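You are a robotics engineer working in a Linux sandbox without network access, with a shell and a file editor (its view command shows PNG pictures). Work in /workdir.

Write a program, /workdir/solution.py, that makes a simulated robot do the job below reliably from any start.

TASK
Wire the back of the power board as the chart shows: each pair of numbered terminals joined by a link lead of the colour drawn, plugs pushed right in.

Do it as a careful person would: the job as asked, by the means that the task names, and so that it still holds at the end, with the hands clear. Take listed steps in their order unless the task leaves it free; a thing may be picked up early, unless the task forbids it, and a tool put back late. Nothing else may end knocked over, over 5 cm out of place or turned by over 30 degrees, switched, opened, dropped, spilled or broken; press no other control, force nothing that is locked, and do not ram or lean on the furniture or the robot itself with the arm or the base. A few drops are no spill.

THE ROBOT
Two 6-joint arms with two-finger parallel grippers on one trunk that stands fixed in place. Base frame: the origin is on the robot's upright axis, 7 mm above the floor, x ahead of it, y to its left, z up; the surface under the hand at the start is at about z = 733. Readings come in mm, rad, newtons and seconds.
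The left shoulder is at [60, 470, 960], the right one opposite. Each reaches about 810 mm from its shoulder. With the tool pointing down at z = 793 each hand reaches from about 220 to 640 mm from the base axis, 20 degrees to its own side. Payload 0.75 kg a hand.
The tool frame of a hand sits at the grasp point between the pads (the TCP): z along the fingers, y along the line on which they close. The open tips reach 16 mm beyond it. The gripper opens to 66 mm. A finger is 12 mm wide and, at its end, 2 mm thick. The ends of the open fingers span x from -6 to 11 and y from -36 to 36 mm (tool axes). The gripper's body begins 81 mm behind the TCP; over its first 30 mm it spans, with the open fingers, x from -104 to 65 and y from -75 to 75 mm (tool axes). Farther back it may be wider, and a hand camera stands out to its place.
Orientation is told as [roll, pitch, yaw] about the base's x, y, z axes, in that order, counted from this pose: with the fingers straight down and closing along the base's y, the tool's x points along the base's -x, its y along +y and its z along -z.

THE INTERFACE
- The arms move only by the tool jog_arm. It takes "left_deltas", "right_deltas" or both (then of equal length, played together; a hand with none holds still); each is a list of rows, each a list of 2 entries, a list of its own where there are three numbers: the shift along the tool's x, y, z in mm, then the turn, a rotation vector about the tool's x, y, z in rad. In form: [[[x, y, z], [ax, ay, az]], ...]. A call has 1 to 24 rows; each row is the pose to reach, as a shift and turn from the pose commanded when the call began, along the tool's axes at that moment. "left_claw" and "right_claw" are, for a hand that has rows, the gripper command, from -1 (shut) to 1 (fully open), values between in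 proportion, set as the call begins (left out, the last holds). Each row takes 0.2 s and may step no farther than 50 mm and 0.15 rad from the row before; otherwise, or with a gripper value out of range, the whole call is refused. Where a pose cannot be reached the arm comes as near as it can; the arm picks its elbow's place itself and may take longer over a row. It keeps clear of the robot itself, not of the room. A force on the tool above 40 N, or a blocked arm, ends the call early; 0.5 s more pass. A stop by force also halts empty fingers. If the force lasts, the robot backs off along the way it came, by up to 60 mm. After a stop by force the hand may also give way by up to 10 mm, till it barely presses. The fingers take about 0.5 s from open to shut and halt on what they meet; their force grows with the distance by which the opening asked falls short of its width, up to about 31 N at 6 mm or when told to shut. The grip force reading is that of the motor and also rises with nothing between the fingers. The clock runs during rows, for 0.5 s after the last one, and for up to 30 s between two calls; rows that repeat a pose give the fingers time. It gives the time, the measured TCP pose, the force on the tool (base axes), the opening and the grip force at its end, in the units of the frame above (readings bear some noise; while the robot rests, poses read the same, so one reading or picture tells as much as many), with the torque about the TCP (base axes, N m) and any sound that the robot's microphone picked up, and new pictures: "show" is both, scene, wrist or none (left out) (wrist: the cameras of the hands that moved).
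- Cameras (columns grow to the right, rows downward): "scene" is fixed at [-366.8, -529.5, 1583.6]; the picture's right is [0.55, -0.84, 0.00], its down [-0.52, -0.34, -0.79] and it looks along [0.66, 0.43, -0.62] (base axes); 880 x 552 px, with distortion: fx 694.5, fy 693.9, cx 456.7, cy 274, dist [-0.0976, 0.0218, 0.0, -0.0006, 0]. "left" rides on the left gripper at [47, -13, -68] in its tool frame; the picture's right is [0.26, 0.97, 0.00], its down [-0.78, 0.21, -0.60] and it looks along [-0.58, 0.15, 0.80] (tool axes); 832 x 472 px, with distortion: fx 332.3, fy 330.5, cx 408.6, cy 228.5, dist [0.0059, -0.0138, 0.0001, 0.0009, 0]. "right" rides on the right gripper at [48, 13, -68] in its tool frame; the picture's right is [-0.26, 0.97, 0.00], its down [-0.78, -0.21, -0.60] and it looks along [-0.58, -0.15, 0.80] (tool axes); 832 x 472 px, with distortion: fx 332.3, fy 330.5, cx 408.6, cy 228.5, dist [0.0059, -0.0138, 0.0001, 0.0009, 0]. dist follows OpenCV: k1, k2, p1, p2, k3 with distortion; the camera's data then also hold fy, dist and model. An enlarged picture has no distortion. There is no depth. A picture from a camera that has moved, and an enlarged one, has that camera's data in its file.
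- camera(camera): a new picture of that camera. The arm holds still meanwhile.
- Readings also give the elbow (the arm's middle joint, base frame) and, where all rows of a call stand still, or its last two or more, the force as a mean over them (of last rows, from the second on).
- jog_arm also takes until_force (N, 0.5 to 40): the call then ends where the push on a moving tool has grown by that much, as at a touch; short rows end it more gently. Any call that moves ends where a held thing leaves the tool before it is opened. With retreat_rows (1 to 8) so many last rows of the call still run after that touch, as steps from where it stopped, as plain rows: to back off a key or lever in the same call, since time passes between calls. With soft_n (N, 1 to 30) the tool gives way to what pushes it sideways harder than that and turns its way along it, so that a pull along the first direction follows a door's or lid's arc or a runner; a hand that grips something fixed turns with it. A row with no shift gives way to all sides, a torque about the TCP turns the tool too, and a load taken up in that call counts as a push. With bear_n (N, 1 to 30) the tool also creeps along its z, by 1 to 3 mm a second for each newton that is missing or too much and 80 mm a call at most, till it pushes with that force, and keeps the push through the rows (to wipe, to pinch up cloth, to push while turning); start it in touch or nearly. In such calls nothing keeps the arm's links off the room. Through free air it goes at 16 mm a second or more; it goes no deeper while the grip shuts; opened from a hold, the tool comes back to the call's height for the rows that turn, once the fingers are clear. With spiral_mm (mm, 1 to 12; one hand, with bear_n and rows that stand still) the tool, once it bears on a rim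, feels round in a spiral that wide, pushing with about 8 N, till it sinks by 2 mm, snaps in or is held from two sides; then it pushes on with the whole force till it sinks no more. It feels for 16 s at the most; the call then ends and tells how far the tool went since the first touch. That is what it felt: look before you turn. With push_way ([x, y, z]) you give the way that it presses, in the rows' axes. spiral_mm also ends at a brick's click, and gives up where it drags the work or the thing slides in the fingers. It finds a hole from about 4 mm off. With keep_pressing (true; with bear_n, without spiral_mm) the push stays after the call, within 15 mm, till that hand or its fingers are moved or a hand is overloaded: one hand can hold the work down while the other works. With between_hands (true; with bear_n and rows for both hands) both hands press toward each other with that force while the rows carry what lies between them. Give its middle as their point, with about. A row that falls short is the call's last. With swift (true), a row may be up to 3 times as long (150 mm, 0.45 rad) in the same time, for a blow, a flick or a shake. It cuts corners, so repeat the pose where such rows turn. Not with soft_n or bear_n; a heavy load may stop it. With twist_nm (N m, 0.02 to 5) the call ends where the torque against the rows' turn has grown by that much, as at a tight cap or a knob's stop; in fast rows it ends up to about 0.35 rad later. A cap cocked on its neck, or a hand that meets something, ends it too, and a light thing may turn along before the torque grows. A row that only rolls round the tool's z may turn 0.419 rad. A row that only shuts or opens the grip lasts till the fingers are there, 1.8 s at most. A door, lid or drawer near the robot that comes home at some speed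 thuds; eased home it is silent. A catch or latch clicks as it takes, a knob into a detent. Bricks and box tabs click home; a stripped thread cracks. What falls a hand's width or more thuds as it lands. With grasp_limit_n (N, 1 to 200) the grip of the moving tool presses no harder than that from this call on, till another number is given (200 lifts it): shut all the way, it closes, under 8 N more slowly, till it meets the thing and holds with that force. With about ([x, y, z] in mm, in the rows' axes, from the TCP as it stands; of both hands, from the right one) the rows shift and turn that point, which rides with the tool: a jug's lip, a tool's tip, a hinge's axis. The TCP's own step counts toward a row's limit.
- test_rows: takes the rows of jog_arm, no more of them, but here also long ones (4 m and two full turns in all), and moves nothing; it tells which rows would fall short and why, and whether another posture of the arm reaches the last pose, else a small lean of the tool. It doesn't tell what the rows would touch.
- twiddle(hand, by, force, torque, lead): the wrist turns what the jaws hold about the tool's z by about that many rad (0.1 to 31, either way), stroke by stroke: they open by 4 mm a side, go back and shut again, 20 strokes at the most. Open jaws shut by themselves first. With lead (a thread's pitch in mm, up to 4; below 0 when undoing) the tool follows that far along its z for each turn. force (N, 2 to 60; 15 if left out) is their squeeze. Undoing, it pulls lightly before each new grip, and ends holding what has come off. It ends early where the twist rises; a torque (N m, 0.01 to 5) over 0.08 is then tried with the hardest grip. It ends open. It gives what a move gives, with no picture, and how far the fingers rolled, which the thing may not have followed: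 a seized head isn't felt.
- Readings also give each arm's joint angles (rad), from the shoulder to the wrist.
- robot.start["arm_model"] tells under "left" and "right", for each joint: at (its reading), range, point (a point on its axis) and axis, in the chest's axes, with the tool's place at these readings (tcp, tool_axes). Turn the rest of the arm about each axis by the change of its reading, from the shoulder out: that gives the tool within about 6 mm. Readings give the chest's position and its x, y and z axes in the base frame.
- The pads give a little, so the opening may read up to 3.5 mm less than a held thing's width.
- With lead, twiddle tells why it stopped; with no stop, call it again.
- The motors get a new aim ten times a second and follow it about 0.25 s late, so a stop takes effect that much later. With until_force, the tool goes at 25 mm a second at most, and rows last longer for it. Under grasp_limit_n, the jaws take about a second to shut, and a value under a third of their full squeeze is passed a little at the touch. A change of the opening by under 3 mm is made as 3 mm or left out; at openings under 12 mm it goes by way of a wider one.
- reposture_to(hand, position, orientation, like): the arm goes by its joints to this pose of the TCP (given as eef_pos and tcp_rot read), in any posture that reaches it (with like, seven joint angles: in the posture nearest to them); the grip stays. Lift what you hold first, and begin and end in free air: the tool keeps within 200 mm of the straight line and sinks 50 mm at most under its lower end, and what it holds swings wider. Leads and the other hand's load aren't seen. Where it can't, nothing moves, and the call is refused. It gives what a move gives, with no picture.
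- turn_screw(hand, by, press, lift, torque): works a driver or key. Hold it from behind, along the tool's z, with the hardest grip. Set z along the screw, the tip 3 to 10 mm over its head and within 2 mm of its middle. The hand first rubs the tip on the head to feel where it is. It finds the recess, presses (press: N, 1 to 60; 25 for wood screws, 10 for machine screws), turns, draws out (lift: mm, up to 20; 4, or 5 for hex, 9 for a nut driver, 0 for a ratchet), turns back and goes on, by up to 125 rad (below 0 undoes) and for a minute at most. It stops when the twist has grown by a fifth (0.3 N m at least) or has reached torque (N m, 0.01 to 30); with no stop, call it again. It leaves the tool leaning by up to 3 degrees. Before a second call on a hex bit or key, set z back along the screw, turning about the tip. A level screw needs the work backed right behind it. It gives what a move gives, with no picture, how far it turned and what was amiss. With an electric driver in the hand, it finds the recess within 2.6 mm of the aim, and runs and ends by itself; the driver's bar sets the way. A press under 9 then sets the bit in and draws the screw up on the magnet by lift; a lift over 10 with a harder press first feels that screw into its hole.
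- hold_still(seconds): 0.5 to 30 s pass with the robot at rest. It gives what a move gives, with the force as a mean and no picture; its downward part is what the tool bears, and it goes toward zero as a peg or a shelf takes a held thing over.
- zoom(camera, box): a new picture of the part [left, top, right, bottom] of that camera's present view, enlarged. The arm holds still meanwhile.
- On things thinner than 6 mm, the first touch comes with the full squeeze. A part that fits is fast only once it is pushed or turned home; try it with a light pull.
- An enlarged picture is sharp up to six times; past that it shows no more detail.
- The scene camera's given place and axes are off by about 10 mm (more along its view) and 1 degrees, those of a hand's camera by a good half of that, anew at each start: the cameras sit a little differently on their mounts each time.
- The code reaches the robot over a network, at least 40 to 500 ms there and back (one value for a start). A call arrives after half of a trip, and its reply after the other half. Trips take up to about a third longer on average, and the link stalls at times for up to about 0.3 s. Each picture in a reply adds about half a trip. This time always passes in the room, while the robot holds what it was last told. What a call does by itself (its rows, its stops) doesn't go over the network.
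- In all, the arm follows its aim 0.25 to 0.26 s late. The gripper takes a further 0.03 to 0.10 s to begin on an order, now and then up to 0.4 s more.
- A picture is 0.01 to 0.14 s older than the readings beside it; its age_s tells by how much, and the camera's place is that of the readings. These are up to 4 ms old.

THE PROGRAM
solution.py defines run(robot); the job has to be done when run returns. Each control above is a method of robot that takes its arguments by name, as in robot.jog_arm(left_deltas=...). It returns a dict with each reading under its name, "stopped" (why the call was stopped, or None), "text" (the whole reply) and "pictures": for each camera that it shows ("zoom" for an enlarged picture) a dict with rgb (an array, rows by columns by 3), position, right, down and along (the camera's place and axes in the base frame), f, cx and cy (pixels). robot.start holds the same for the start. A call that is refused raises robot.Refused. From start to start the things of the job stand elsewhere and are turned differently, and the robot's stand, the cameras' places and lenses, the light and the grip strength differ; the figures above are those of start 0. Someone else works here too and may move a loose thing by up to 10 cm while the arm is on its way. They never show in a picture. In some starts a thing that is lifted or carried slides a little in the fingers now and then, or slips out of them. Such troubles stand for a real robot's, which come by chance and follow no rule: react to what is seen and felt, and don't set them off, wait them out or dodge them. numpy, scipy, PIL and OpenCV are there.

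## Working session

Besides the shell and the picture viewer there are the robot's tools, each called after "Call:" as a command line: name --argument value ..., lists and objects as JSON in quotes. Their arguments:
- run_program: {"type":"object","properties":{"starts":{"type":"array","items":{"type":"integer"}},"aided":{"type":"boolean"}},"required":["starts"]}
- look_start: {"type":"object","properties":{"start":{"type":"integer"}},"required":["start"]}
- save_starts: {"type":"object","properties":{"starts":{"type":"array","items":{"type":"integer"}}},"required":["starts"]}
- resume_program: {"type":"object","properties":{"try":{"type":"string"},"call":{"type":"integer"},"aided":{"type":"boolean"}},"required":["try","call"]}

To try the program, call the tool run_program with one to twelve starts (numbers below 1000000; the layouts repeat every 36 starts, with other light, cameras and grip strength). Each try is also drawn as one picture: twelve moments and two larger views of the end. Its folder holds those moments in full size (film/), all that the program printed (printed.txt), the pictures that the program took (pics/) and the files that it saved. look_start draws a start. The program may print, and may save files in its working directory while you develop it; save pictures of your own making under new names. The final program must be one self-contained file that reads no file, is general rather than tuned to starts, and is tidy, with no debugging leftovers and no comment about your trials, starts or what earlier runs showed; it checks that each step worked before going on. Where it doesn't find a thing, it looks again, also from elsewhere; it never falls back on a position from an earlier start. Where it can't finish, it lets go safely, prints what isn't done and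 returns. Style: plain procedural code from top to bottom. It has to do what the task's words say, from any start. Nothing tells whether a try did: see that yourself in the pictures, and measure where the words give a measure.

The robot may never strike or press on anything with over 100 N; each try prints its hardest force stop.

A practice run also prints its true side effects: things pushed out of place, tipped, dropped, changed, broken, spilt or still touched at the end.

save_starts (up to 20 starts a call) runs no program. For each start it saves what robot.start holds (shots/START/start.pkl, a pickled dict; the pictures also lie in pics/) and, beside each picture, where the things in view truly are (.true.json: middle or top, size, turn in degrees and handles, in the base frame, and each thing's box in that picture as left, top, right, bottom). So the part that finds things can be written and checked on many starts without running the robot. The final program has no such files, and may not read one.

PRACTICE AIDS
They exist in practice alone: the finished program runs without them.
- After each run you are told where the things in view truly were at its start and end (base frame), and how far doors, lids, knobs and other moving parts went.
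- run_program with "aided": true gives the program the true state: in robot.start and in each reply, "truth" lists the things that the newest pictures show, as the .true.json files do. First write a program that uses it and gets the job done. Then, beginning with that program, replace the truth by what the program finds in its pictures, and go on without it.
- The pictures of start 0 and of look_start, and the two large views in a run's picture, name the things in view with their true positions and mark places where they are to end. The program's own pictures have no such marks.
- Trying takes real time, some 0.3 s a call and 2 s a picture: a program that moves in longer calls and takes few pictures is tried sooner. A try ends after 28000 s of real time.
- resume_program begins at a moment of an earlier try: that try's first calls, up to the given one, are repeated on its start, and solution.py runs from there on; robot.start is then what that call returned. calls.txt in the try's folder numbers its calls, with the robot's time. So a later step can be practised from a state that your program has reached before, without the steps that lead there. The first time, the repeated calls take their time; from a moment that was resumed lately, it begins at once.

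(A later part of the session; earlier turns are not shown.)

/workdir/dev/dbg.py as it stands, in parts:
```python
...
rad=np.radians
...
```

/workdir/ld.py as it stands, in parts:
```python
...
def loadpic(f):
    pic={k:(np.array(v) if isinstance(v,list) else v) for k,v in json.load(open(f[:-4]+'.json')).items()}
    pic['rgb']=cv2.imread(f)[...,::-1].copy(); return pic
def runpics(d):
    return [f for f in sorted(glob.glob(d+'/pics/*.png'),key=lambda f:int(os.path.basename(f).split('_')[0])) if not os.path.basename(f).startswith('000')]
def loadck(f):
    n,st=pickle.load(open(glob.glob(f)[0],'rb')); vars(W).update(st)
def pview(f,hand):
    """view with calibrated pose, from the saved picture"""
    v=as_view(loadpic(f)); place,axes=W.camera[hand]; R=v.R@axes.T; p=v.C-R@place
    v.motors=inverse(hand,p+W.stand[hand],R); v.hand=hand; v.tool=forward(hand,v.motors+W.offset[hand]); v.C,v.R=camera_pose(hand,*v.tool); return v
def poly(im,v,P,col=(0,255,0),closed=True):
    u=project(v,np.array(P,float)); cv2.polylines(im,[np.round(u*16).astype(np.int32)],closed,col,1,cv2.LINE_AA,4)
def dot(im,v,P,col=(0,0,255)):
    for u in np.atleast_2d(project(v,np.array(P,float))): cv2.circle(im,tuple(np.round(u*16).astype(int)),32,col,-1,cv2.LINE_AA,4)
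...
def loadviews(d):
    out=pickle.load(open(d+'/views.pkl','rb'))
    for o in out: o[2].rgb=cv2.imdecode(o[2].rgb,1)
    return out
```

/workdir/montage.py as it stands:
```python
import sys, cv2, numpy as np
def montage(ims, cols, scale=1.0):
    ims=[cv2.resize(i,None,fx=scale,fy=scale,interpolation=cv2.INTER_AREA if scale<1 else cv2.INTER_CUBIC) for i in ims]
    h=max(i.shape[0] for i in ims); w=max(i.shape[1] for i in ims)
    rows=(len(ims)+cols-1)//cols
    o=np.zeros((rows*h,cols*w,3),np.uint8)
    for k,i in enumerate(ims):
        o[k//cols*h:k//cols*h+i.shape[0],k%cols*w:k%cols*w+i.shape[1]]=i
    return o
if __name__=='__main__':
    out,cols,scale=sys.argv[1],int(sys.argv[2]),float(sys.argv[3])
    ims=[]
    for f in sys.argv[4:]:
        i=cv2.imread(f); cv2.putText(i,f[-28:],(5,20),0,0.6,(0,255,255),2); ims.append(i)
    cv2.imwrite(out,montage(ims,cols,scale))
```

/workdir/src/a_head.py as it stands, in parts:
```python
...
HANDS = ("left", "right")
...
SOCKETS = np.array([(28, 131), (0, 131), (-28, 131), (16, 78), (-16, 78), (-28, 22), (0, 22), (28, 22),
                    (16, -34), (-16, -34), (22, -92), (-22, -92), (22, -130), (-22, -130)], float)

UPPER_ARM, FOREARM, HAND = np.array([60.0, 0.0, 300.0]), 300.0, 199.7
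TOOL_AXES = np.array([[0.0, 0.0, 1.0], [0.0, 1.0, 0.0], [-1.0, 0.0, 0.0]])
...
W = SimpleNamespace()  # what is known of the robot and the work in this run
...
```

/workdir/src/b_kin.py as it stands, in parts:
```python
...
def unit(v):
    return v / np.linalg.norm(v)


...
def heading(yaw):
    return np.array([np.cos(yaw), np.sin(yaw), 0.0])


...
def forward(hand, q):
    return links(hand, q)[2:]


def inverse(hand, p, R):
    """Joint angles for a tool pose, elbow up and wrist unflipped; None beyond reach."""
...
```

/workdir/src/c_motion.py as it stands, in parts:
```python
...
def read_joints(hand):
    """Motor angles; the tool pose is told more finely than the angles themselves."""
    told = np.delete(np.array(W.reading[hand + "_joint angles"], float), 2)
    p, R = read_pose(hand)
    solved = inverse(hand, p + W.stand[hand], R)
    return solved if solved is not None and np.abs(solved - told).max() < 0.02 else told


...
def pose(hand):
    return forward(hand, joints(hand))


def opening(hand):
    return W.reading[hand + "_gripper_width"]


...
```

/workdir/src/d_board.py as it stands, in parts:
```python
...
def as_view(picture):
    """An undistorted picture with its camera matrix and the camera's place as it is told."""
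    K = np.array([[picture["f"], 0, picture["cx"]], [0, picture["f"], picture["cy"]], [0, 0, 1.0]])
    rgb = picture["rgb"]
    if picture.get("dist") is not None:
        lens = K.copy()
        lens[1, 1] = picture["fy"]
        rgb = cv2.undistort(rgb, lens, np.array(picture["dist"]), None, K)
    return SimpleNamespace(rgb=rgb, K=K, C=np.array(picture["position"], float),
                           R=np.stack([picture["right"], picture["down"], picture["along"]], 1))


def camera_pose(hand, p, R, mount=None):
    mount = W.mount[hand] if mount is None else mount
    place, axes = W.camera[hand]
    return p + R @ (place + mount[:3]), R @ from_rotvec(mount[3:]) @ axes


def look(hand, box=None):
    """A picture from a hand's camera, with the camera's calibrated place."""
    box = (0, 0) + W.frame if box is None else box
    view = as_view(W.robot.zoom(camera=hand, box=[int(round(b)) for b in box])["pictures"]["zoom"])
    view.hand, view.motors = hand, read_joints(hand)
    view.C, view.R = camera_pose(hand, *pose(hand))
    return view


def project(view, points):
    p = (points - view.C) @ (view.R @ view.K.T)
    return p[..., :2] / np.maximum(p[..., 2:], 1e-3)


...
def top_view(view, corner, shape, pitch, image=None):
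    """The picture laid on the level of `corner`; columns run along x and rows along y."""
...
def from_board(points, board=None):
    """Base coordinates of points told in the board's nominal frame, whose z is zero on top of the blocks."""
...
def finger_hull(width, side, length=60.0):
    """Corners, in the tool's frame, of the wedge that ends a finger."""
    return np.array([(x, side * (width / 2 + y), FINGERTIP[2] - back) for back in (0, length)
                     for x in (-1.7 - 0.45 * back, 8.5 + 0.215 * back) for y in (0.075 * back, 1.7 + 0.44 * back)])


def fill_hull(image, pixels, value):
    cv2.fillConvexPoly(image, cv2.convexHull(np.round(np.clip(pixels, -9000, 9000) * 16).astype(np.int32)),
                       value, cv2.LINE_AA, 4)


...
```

```bash
cd /workdir && cat > t21.py <<'EOF'
exec(open('ld.py').read())
for d in sorted(glob.glob('runs/02[23]*')):
    o=loadviews(d); loadck(d+'/ck_cal.pkl'); acc={}
    # white from calibration pictures
    fs=runpics(d); wh={}
    for f in fs[:24]:
        v=as_view(loadpic(f))
        for h,m,ids,dirs in W.sightings:
            pv=None
            place,axes=W.camera[h]; R=v.R@axes.T; p=v.C-R@place; q=inverse(h,p+W.stand[h],R)
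            if q is not None and np.abs(q-m).max()<.01:
                v2=pview(f,h); P=from_board(np.concatenate([SOCKETS[ids]+[7.5*np.cos(a),7.5*np.sin(a)] for a in range(6)])); u=project(v2,P).astype(int).clip(0,[831,473]); wh.setdefault(h,[]).append(np.percentile(v.rgb[u[:,1],u[:,0]],60,axis=0))
    s=d[9:]+' '
    for h in HANDS: s+=f"W{np.median(wh[h],0).astype(int)}±{np.std(np.array(wh[h])[:,1]):.0f} "
    for h,k,v,tr in o:
        if k!='close': continue
        L=np.log(cv2.blur(v.rgb,(15,15))/np.median(wh[h],0)*200+12)[137:337,316:516]; bg=np.median(L,(0,1))
        dist=np.linalg.norm((L-bg)-0.7*(L-bg).mean(2,keepdims=True),axis=2); m=dist>np.percentile(dist,94); c=np.median(L[m],0)
        s+=f"| {c[0]-c[1]:.1f} {c[1]-c[2]:.1f} {c.max():.1f}/{bg[0]-bg[1]:.1f} {bg[1]-bg[2]:.1f} {bg.max():.1f} "
    print(s)
EOF
python3 t21.py
```

```text
start0 W[227 232 224]±14 W[195 207 205]±11 | 0.2 1.4 5.0/0.1 0.5 4.8 | -0.6 0.4 4.5/-0.0 0.2 4.5 | 1.0 0.3 4.9/0.2 0.1 4.7 | 0.0 0.0 3.8/0.1 0.1 4.6 | 0.2 1.3 5.0/0.1 0.5 4.7 
start10 W[233 242 222]±4 W[243 249 230]±8 | 0.1 1.4 5.0/0.2 0.6 4.9 | -0.8 0.5 4.7/0.1 0.2 4.8 | 1.0 0.2 5.1/0.1 0.1 5.0 | 0.0 0.0 4.0/0.1 0.2 4.9 | 0.2 1.2 4.9/0.2 0.6 4.7 
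start17 W[192 192 192]±8 W[216 206 205]±12 | 0.3 1.7 5.2/0.2 0.3 4.8 | -0.8 0.6 4.7/-0.0 0.3 4.7 | 1.1 0.0 5.0/0.2 0.2 4.8 | 0.0 0.0 3.9/0.1 0.2 4.8 | 0.3 1.6 5.1/0.2 0.3 4.8 
start2 W[205 205 196]±10 W[234 234 224]±14 | 0.3 1.6 5.2/0.1 0.5 5.0 | -0.9 0.7 4.6/0.0 0.2 4.7 | 1.2 0.1 5.0/0.1 0.2 4.9 | 0.0 0.0 3.9/0.1 0.2 4.8 | 0.3 1.4 5.0/0.2 0.6 4.7 
start23 W[230 230 204]±9 W[234 245 223]±9 | 0.3 1.5 5.2/0.1 0.5 4.9 | -0.8 0.7 4.7/0.0 0.2 4.7 | 1.2 -0.0 5.2/0.2 0.2 5.0 | 0.1 0.0 4.0/0.1 0.2 4.9 | 0.3 1.4 5.0/0.2 0.6 4.6 
start5 W[245 251 248]±10 W[255 255 253]±8 | 0.2 1.2 5.2/0.2 0.3 5.1 | -0.7 0.5 4.8/-0.0 0.2 4.7 | 0.9 0.2 5.1/0.1 0.1 4.9 | 0.0 0.0 4.0/0.0 0.1 4.8 | 0.2 1.3 5.2/0.1 0.3 5.0 
start12 W[242 220 216]±9 W[255 244 239]±12 | 0.2 0.9 5.1/0.3 0.4 5.0 | -0.6 0.6 4.6/0.1 0.2 4.8 | 1.0 -0.1 4.9/0.1 0.2 4.9 | 0.1 0.0 3.7/0.1 0.2 4.8 | 0.2 0.8 5.1/0.3 0.4 5.0 
start20 W[231 228 211]±13 W[245 248 231]±16 | 0.2 1.3 5.0/0.1 0.5 4.7 | -0.7 0.5 4.7/0.0 0.2 4.7 | 1.0 0.3 4.9/0.2 0.2 4.8 | 0.0 0.0 3.9/0.1 0.2 4.7 | 0.2 1.2 5.1/0.1 0.4 4.8 
start29 W[255 247 228]±8 W[252 241 221]±10 | 0.3 2.0 5.3/0.2 0.7 5.0 | -0.9 0.7 4.9/0.0 0.4 4.9 | 1.2 0.2 5.1/0.2 0.2 4.9 | 0.1 0.1 4.0/0.1 0.2 4.9 | 0.2 1.8 5.1/0.2 0.7 4.8 
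start3 W[255 254 253]±4 W[248 231 232]±15 | 0.3 1.1 5.2/0.3 0.4 4.9 | -0.7 0.6 4.6/-0.1 0.3 4.7 | 1.1 -0.2 4.9/0.2 0.1 4.8 | 0.1 0.0 4.0/0.1 0.1 4.9 | 0.3 1.0 5.1/0.2 0.2 4.7 
start33 W[225 224 228]±7 W[210 199 200]±10 | 0.3 1.2 5.1/0.2 0.3 4.8 | -0.8 0.6 4.9/0.0 0.2 4.9 | 1.0 0.1 5.0/0.2 0.1 4.9 | -0.0 0.0 4.0/0.1 0.1 4.9 | 0.2 1.2 5.1/0.2 0.3 4.8 
start7 W[199 195 172]±5 W[209 212 187]±9 | 0.2 1.7 5.2/0.3 0.4 5.1 | -0.7 0.5 4.6/0.1 0.2 4.7 | 1.0 0.5 5.0/0.2 0.2 4.9 | 0.0 0.1 3.7/0.1 0.2 4.6 | 0.2 1.5 5.0/0.3 0.4 4.9 
```

```bash
cd /workdir && python3 - <<'EOF'
import re
s=open('src/b_kin.py').read()
s=s.replace("return v / np.linalg.norm(v)\n","return v / np.linalg.norm(v, axis=-1, keepdims=True)\n")
open('src/b_kin.py','w').write(s)
s=open('src/d_board.py').read()
s=s.replace("""    view.hand, view.motors = hand, read_joints(hand)
    view.C, view.R = camera_pose(hand, *pose(hand))
""","""    view.hand, view.motors, view.tool, view.width = hand, read_joints(hand), pose(hand), opening(hand)
    view.C, view.R = camera_pose(hand, *view.tool)
""")
s=s.replace("""SimpleNamespace(rgb=rgb, K=K, C=np.array(picture["position"], float),""","""SimpleNamespace(rgb=rgb, K=K, C=np.array(picture["position"], float), tints={},""")
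open('src/d_board.py','w').write(s)
s=open('src/a_head.py').read()
s=s.replace("UPPER_ARM, FOREARM","""TABLE, MAT, PLATE = -52.0, -40.0, -23.0  # levels under the terminals
PIN, BODY, TAIL, RADIUS = 14.0, 26.0, 10.0, 5.0  # a plug at nominal size

UPPER_ARM, FOREARM""",1)
open('src/a_head.py','w').write(s)
EOF
cat > src/e_plugs.py <<'EOF'
# ---------------------------------------------------------------- seeing plugs
# A plug's pose is its base, where the pin leaves the body, and its axis, along which the pin points.

def tint(view, colour):
    """How much each pixel has of a lead's colour: about 0 around it, 1 on it, and NaN behind the fingers."""
    if colour not in view.tints:
        r, g, b = cv2.split(np.log(cv2.GaussianBlur(view.rgb.astype(np.float32), (0, 0), 0.7) + 12))
        most, least = np.maximum(np.maximum(r, g), b), np.minimum(np.minimum(r, g), b)
        if colour == "red":
            amount = r - g - 0.2 - 0.5 * np.maximum(g - b - 0.3, 0)
        elif colour == "yellow":
            amount = g - b - 0.2 - 1.5 * np.maximum(np.abs(r - g - 0.2) - 0.25, 0)
        elif colour == "green":
            amount = g - r
        elif colour == "black":
            amount = 4.8 - most - 1.5 * np.maximum(most - least - 0.25, 0)
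        else:
            amount = g
        amount = np.maximum(amount / 0.7, 0)
        hidden = np.zeros(amount.shape, np.uint8)
        for side in (1, -1):
            fill_hull(hidden, project(view, view.tool[0] + finger_hull(view.width, side, 80) @ view.tool[1].T), 255)
        amount[cv2.dilate(hidden, None, iterations=int(view.K[0, 0] / 90)) > 0] = np.nan
        view.tints[colour] = amount
    return view.tints[colour]


def sample(image, pixels):
    flat = pixels.reshape(len(pixels), -1, 2).astype(np.float32)
    return cv2.remap(image, flat, None, cv2.INTER_LINEAR, borderValue=np.nan).reshape(pixels.shape[:-1])


def plug_outline():
    """Rows: along the axis, across it, over the end's rim; then the outward normal across and along."""
    half = [(-t, RADIUS, 0, 1, 0) for t in np.linspace(1.5, BODY - 1.5, 9)]
    half += [(-BODY - t, 3.6 - 0.1 * t, 0, 1, 0) for t in (4, 6.5, 9)]
    half += [(0, y, np.sqrt(RADIUS ** 2 - y ** 2), 0, 1) for y in (2.6, 3.1, 3.6, 4.1)]
    half += [(-BODY, 4.2, -2.7, 0, -1)]
    return np.concatenate([half, np.multiply(half, [1, -1, 1, -1, 1])])


def likeness(view, colour, base, axis, reaches):
    """How well each of many poses fits the edges of a plug in a picture, from 0 to 1."""
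    scale, outline, image = W.board[4], plug_outline(), tint(view, colour)
    sight = unit(base - view.C)
    across = unit(np.cross(axis, sight))
    along = np.cross(sight, across)
    rim = along * np.abs(np.sum(axis * sight, 1, keepdims=True))
    points = base[:, None] + scale * outline[:, :3] @ np.stack([axis, across, rim], 1)
    pixels = project(view, points)
    outward = project(view, points + outline[:, 3:] @ np.stack([across, along], 1)) - pixels
    core = sample(image, project(view, base[:, None] - scale * np.linspace(5, 32, 8)[:, None] * axis[:, None]))
    level = np.nansum(core, 1, keepdims=True) / (np.isfinite(core).sum(1, keepdims=True) + 1e-6)
    score = -0.5 * np.nan_to_num(np.abs(core - level)).mean(1) - np.maximum(0.6 - level[:, 0], 0)
    for reach in reaches:
        step = sample(image, pixels - reach * outward) - sample(image, pixels + reach * outward)
        score += np.nan_to_num(np.tanh(step / 0.4), nan=0.3).mean(1) / len(reaches)
    return score


def refine(rate, base, axis, spread, turn, rounds=14):
    """The pose near the given one that is rated best, by a shrinking random search."""
    rng = np.random.default_rng(0)
    best = mean = np.r_[base, axis]
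    scatter = np.diag(np.r_[np.ones(3) * spread, np.ones(3) * turn] ** 2)
    for _ in range(rounds):
        poses = np.vstack([best, rng.multivariate_normal(mean, scatter, 400)])
        poses[:, 3:] = unit(poses[:, 3:])
        scores = rate(poses[:, :3], poses[:, 3:])
        elite = poses[np.argsort(-scores)[:40]]
        scatter = 0.15 * scatter + 0.85 * (elite - mean).T @ (elite - mean) / len(elite)
        best, mean = elite[0], elite.mean(0)
    return SimpleNamespace(base=best[:3], axis=best[3:], score=scores.max())


def disc(size):
    return cv2.getStructuringElement(cv2.MORPH_ELLIPSE, (size, size))


def find_plugs(view, colour, around, reach):
    """The plugs of a colour that seem to lie on the level of a point and within reach of it."""
    corner, size, half = around - [reach, reach, 0], int(2 * reach), W.board[4] * BODY / 2
    top = np.nan_to_num(top_view(view, corner, (size, size), 1.0, tint(view, colour)))
    blob = cv2.erode(top, disc(5)) - cv2.morphologyEx(top, cv2.MORPH_OPEN, disc(25))
    blob[::2] = blob[:, ::2] = 0
    rows, columns = np.nonzero((blob > 0.2) & (top > 0.5))
    seeds = corner + np.stack([columns, rows, 0 * rows], 1)[np.argsort(-blob[rows, columns])[:2500]]
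    if not len(seeds):
        return []
    axes = np.array([heading(yaw) for yaw in np.arange(24) * np.pi / 12])
    scores = np.array([likeness(view, colour, seeds + half * axis, 0 * seeds + axis, (2.0,)) for axis in axes])
    plugs = []
    while scores.max() > 0.35 and len(plugs) < 8:
        way, seed = np.unravel_index(scores.argmax(), scores.shape)
        plug = max((refine(lambda b, a: likeness(view, colour, b, a, (1.0, 2.0)), seeds[seed] + half * axis, axis,
                           [2, 2, 0], [0.12, 0.12, 0], 5) for axis in (axes[way], -axes[way])), key=lambda p: p.score)
        plug.colour, plug.views = colour, [view]
        plugs.append(plug)
        scores[:, (off_plug(plug, seeds) < 6) | (np.linalg.norm(seeds - seeds[seed], axis=1) < 4)] = 0
    return plugs


def off_plug(plug, points):
    """Distances from the stretch of a plug's axis that runs through its body and tail."""
    along = np.clip((points - plug.base) @ plug.axis, -W.board[4] * (BODY + TAIL), 0)
    return np.linalg.norm(points - plug.base - along[..., None] * plug.axis, axis=-1)


EOF
cat >> ld.py <<'EOF'
def fixview(v):
    v.tints={}; v.tool=forward(v.hand,v.motors+W.offset[v.hand]); v.width=getattr(v,'width',66); return v
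EOF
cat >> dev/dbg.py <<'EOF'

def drawplug(im,v,pl,col=(255,255,0),txt=None):
    s=W.board[4]; sight=unit(pl.base-v.C); ac=unit(np.cross(pl.axis,sight)); al=np.cross(sight,ac)*abs(pl.axis@sight)
    half=[(PIN,.8,0),(PIN-2,1.9,0),(0,1.9,4.6),(0,3.6,3.5),(0,5,0),(-BODY,5,0),(-BODY,3.6,-3.5),(-BODY-TAIL,2.6,0)]
    P=pl.base+s*np.array(half+[(a,-b,c) for a,b,c in half[::-1]])@np.array([pl.axis,ac,al]); u=project(v,P)
    cv2.polylines(im,[np.round(u.clip(-9e3,9e3)*16).astype(np.int32)],True,col,1,cv2.LINE_AA,4)
    cv2.putText(im,txt if txt is not None else '%.2f'%pl.score,tuple(int(x) for x in u[0].clip(-9e3,9e3)),0,.5,col,1,cv2.LINE_AA)
EOF
cat > t22.py <<'EOF'
exec(open('ld.py').read())
good=[];bad=[];ims=[]; t0=time.time(); n=0
for d in sorted(glob.glob('runs/02[23]*')):
    o=loadviews(d); loadck(d+'/ck_cal.pkl')
    T={tuple(t['centre']):t for x in o for t in x[3] if 'plug' in t['name']}; seen={}
    for h,k,v,tr in o:
        if k!='survey': continue
        fixview(v); im=v.rgb.copy(); flag=False
        for c in('red','yellow','green','black'):
            ar=v.tool[0]+[80,0,0]; ar[2]=from_board([0,0,(TABLE if c=='yellow' else MAT)+5])[2]; n+=1
            for pl in find_plugs(v,c,ar,280):
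                mid=pl.base-11*pl.axis; t=min([t for t in T.values() if c in t['name']],key=lambda t:np.linalg.norm((t['centre']-mid)[:2])+30*abs(heading(rad(t['yaw']))@pl.axis))
                ok=np.linalg.norm((t['centre']-mid)[:2])<20 and heading(rad(t['yaw']+90))@pl.axis>.97
                (good if ok else bad).append((round(pl.score,2),c,d[9:]))
                if ok: seen[tuple(t['centre'])]=max(seen.get(tuple(t['centre']),0),pl.score)
                if pl.score>.45: drawplug(im,v,pl,(0,255,255) if ok else (255,0,255))
                flag|=(not ok and pl.score>.6)
        im[np.isnan(tint(v,'red'))]//=2; im[np.isnan(tint(v,'red')),2]+=60
        if flag: ims.append(im[...,::-1])
    print(d,len(T),[(t['name'][:3],round(seen.get(k,0),2)) for k,t in T.items() if seen.get(k,0)<.75])
print((time.time()-t0)/n,len(good),np.percentile([g[0] for g in good],[5,25,50,75]),sorted(bad)[-15:],len(ims))
cv2.imwrite('tmp/m.png',montage(ims[:6],2,.9))
EOF
python3 t22.py
```

```text
runs/022_start0 10 []
runs/022_start10 10 [('yel', np.float64(0.73)), ('yel', 0), ('bla', 0), ('bla', 0)]
runs/022_start17 10 []
runs/022_start2 10 []
runs/022_start23 10 []
runs/022_start5 10 [('bla', np.float64(0.7))]
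runs/023_start12 10 [('yel', np.float64(0.71)), ('yel', np.float64(0.67)), ('yel', np.float64(0.71)), ('yel', np.float64(0.73))]
runs/023_start20 10 [('bla', 0)]
runs/023_start29 10 [('bla', 0)]
runs/023_start3 10 [('bla', np.float64(0.71)), ('bla', np.float64(0.51))]
runs/023_start33 10 []
runs/023_start7 10 []
0.09696052595973015 194 [0.63 0.8  0.89 0.92] [(np.float64(0.94), 'red', 'start20'), (np.float64(0.94), 'red', 'start29'), (np.float64(0.94), 'red', 'start29'), (np.float64(0.94), 'red', 'start33'), (np.float64(0.95), 'red', 'start12'), (np.float64(0.95), 'red', 'start17'), (np.float64(0.95), 'red', 'start2'), (np.float64(0.95), 'red', 'start20'), (np.float64(0.95), 'red', 'start29'), (np.float64(0.95), 'red', 'start33'), (np.float64(0.96), 'black', 'start33'), (np.float64(0.96), 'red', 'start2'), (np.float64(0.96), 'red', 'start29'), (np.float64(0.97), 'red', 'start23'), (np.float64(0.98), 'red', 'start17')] 30
```

View /workdir/tmp/m.png

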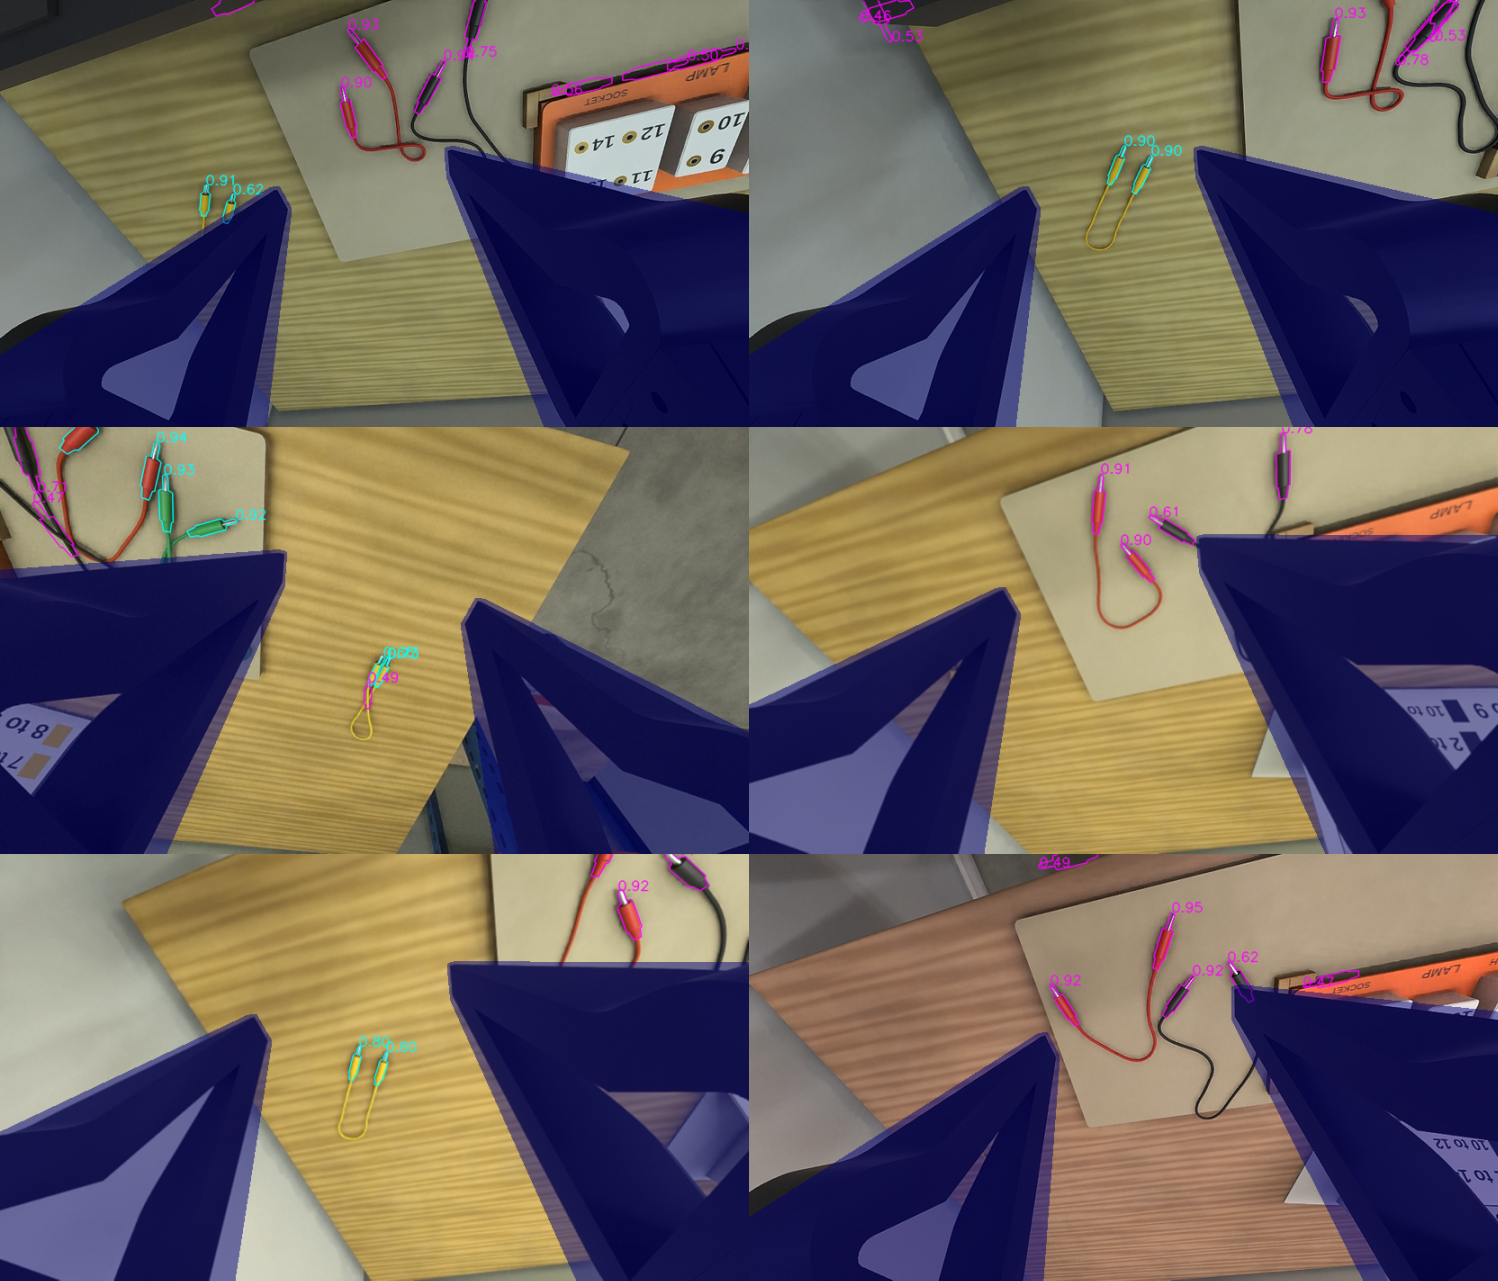

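```bash
cd /workdir && cat > t23.py <<'EOF'
exec(open('ld.py').read())
ims=[]
for d in sorted(glob.glob('runs/02[23]*')):
    o=loadviews(d); loadck(d+'/ck_cal.pkl'); s=d[9:]+' '
    for h,k,v,tr in o:
        if k!='close': continue
        fixview(v); best=[]
        for c in('red','yellow','green','black'):
            ar=v.tool[0].copy(); ar[2]=from_board([0,0,(TABLE if c=='yellow' else MAT)+5])[2]
            best+=[(np.linalg.norm(p.base-11*p.axis-ar)-40*p.score,p,ar) for p in find_plugs(v,c,ar,50)]
        _,pl,ar=min(best,key=lambda b:b[0]); c=pl.colour
        one=refine(lambda b,a:likeness(v,c,b,a,(.4,1,2))-.02*(a[:,2]/.1)**2,pl.base,pl.axis,[1,1,4],.06)
        sv=max([fixview(x[2]) for x in o if x[0]==h and x[1]=='survey'],key=lambda u:refine(lambda b,a:likeness(u,c,b,a,(1,2)),pl.base,pl.axis,[3,3,0],0.01,4).score)
        two=refine(lambda b,a:likeness(v,c,b,a,(.4,1,2))+.5*likeness(sv,c,b,a,(1,2,3))-.02*(a[:,2]/.1)**2,pl.base,pl.axis,[1,1,4],.06)
        free=refine(lambda b,a:likeness(v,c,b,a,(.4,1,2)),pl.base,pl.axis,[1,1,4],.1)
        s+=f"| {c[0]} {one.score:.2f} {one.base[2]-ar[2]:5.1f} {two.base[2]-ar[2]:5.1f} ({free.base[2]-ar[2]:4.1f},{np.degrees(free.axis[2]):3.0f})"
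        im=v.rgb.copy(); drawplug(im,v,one,(0,255,255)); ims.append(im[60:410,266:566,::-1])
    print(s)
cv2.imwrite('tmp/m.png',montage(ims[::4],5,1))
EOF
python3 t23.py
cat > t24.py <<'EOF'
exec(open('ld.py').read())
v=as_view(loadpic('shots/0/pics/000_scene.png')); im=(v.rgb[...,::-1]*1.8).clip(0,255).astype(np.uint8)
for x in(140,160,180): poly(im,v,[[x,-600,833],[x,600,833]],(0,255,0),False)
d='runs/022_start0'; o=loadviews(d); loadck(d+'/ck_cal.pkl'); ims=[im]
for x in [x for x in o if x[1]=='survey'][:3]:
    v=x[2]; im=(v.rgb[...,::-1]*1.5).clip(0,255).astype(np.uint8)
    for X in(140,160,180,200): poly(im,v,[[X,-600,833],[X,600,833]],(0,255,0),False)
    dot(im,v,[[180,y,833] for y in(-470,-400,-300,300,400,470)])
    ims.append(im)
cv2.imwrite('tmp/m1.png',montage(ims,2,.8))
EOF
python3 t24.py
```

```text
start0 | y 0.95  -4.0   2.6 ( 0.7,  8)| g 0.95  -8.0  -2.3 (-6.2,  3)| r 0.92  -7.5  -2.6 (-2.0, 11)| b 0.91  -0.1  -2.6 ( 0.7,  2)| y 0.94  -4.8  -2.6 (-2.1,  4)
start10 | y 0.76  -3.8  11.9 (-3.0,  2)| g 0.94  -3.4  -1.3 ( 1.2,  7)| r 0.92  -4.0   0.6 ( 1.6,  9)| b 0.81  -0.5   0.4 (-1.8,-10)| y 0.92  -8.5   0.2 (-3.9,  9)
start17 | y 0.95  -5.4   0.6 ( 0.9, 10)| g 0.93  -3.6  -2.9 (-3.3, 10)| r 0.95  -8.8  -0.3 ( 3.5, 10)| b 0.95   0.1  -1.3 ( 2.6,  7)| y 0.97  -3.9  -0.8 (-4.8, -2)
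start2 | y 0.93  -3.1  -2.9 ( 0.3,  5)| g 0.76  -3.1   0.7 (-7.5, -7)| r 0.94  -2.1  -0.7 ( 2.1,  7)| b 0.91  -1.3  -1.2 ( 4.3,  8)| y 0.95  -2.0  -0.0 (-6.3, -7)
start23 | y 0.93  -5.4  -1.8 ( 0.9,  9)| g 0.94  -5.4  -4.4 (-0.9,  6)| r 0.94  -5.7  -1.4 ( 0.3,  8)| b 0.91  -1.5  -1.0 (-3.4, -5)| y 0.94  -5.9   6.2 (-3.8,  5)
start5 | y 0.94  -6.2  -0.7 (-3.5,  4)| g 0.92  -7.5  -4.1 (-1.8, 14)| r 0.91 -11.8  -4.0 (-5.3, 11)| b 0.75  -3.9  -7.4 (-5.3, -6)| y 0.91  -6.3   1.3 ( 5.4, 16)
start12 | y 0.86  -0.1  -4.4 ( 0.0,  0)| g 0.88  -5.9  -1.7 (-4.3,  2)| r 0.94  -3.8   0.5 ( 2.7,  9)| b 0.95  -4.0  -0.5 (-4.3, -0)| y 0.87  -5.4  -4.4 (-7.1,-11)
start20 | y 0.95  -1.1  -0.1 ( 0.5,  8)| g 0.92  -8.9  -1.6 (-3.3, 11)| r 0.92  -8.7  -2.7 (-0.4, 14)| b 0.91  -0.9  -5.0 (-2.5, -3)| y 0.95   1.7   3.0 ( 2.8,  2)
start29 | y 0.94  -9.6  -5.5 (-7.4,  4)| g 0.93 -10.9  -0.2 (-2.2, 15)| r 0.93  -8.0   0.5 ( 0.6, 16)| r 0.96  -7.5  -6.5 (-3.4,  9)| y 0.91  -9.2  -0.7 (-0.0, 16)
start3 | y 0.95  -1.6   3.5 ( 3.9,  8)| g 0.86 -11.3   5.1 (-8.4,  5)| r 0.95  -3.8  -2.3 ( 0.3,  6)| b 0.76  -2.1  -1.6 (-5.3, -7)| y 0.96  -3.3   1.6 ( 1.5,  7)
start33 | y 0.95  -4.0  -1.7 ( 2.2, 14)| g 0.93  -8.9  -2.8 (-2.3, 13)| r 0.92  -5.7  -3.4 ( 2.7, 12)| b 0.75  -2.5  -1.6 (-3.4, -8)| y 0.92  -5.0  -5.2 ( 0.8,  7)
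start7 | y 0.92  -5.8  -2.4 ( 3.1, 17)| g 0.94  -9.3  -0.3 (-1.5, 12)| r 0.93  -6.7   1.4 (-8.1, -7)| b 0.92  -3.1   3.5 ( 3.1, 10)| y 0.95  -3.9   0.0 (-1.1,  4)<string>:17: RuntimeWarning: invalid value encountered in cast
Traceback (most recent call last):
  File "/workdir/t24.py", line 8, in <module>
    dot(im,v,[[180,y,833] for y in(-470,-400,-300,300,400,470)])
    ~~~^^^^^^^^^^^^^^^^^^^^^^^^^^^^^^^^^^^^^^^^^^^^^^^^^^^^^^^^^
  File "<string>", line 19, in dot
cv2.error: OpenCV(4.12.0) :-1: error: (-5:Bad argument) in function 'circle'
> Overload resolution failed:
>  - Can't parse 'center'. Sequence item with index 0 has a wrong type
>  - Can't parse 'center'. Sequence item with index 0 has a wrong type
```

View /workdir/tmp/m.png

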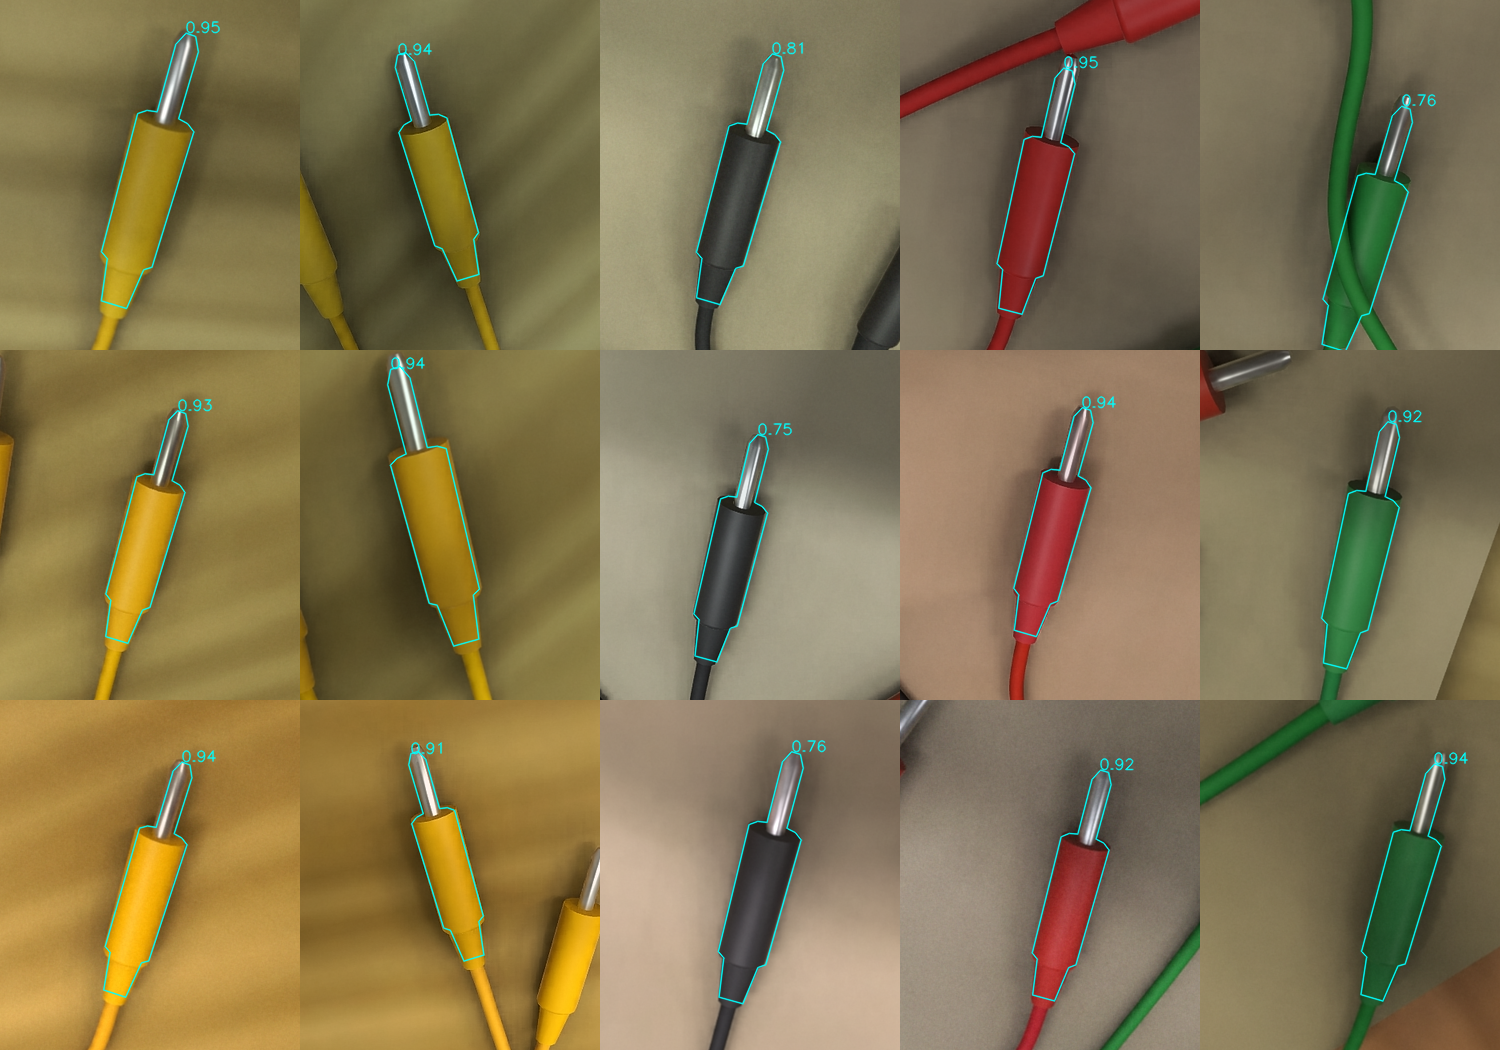

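View /workdir/tmp/m1.png

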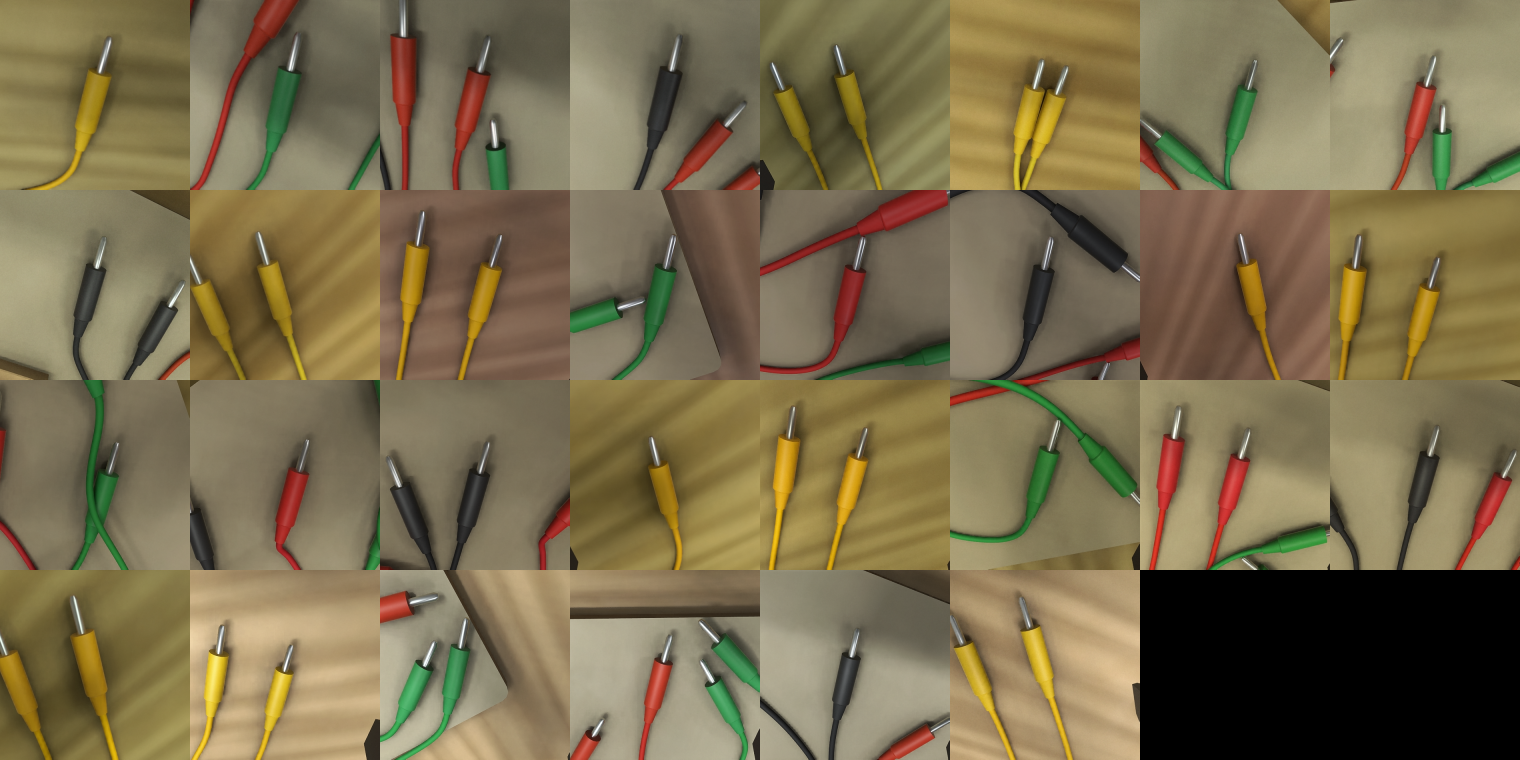

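```bash
cd /workdir && cat > t24.py <<'EOF'
exec(open('ld.py').read())
ims=[]
v=as_view(loadpic('shots/0/pics/000_scene.png')); vs=[v]
d='runs/022_start0'; o=loadviews(d); loadck(d+'/ck_cal.pkl'); vs+=[x[2] for x in o if x[1]=='survey']
for v in vs:
    im=(top_view(v,np.array([50,-700,833.]),(1400,250),1.0)[...,::-1]*2.).clip(0,255).astype(np.uint8)
    for X in(140,160,180,200): im[::4,X-50]=(0,255,0)
    for y in range(-600,700,100): cv2.putText(im,str(y),(190,y+700),0,.5,(0,0,255))
    ims.append(im)
cv2.imwrite('tmp/m1.png',montage(ims,5,.7))
EOF
python3 t24.py
```

```text
(no output)
```

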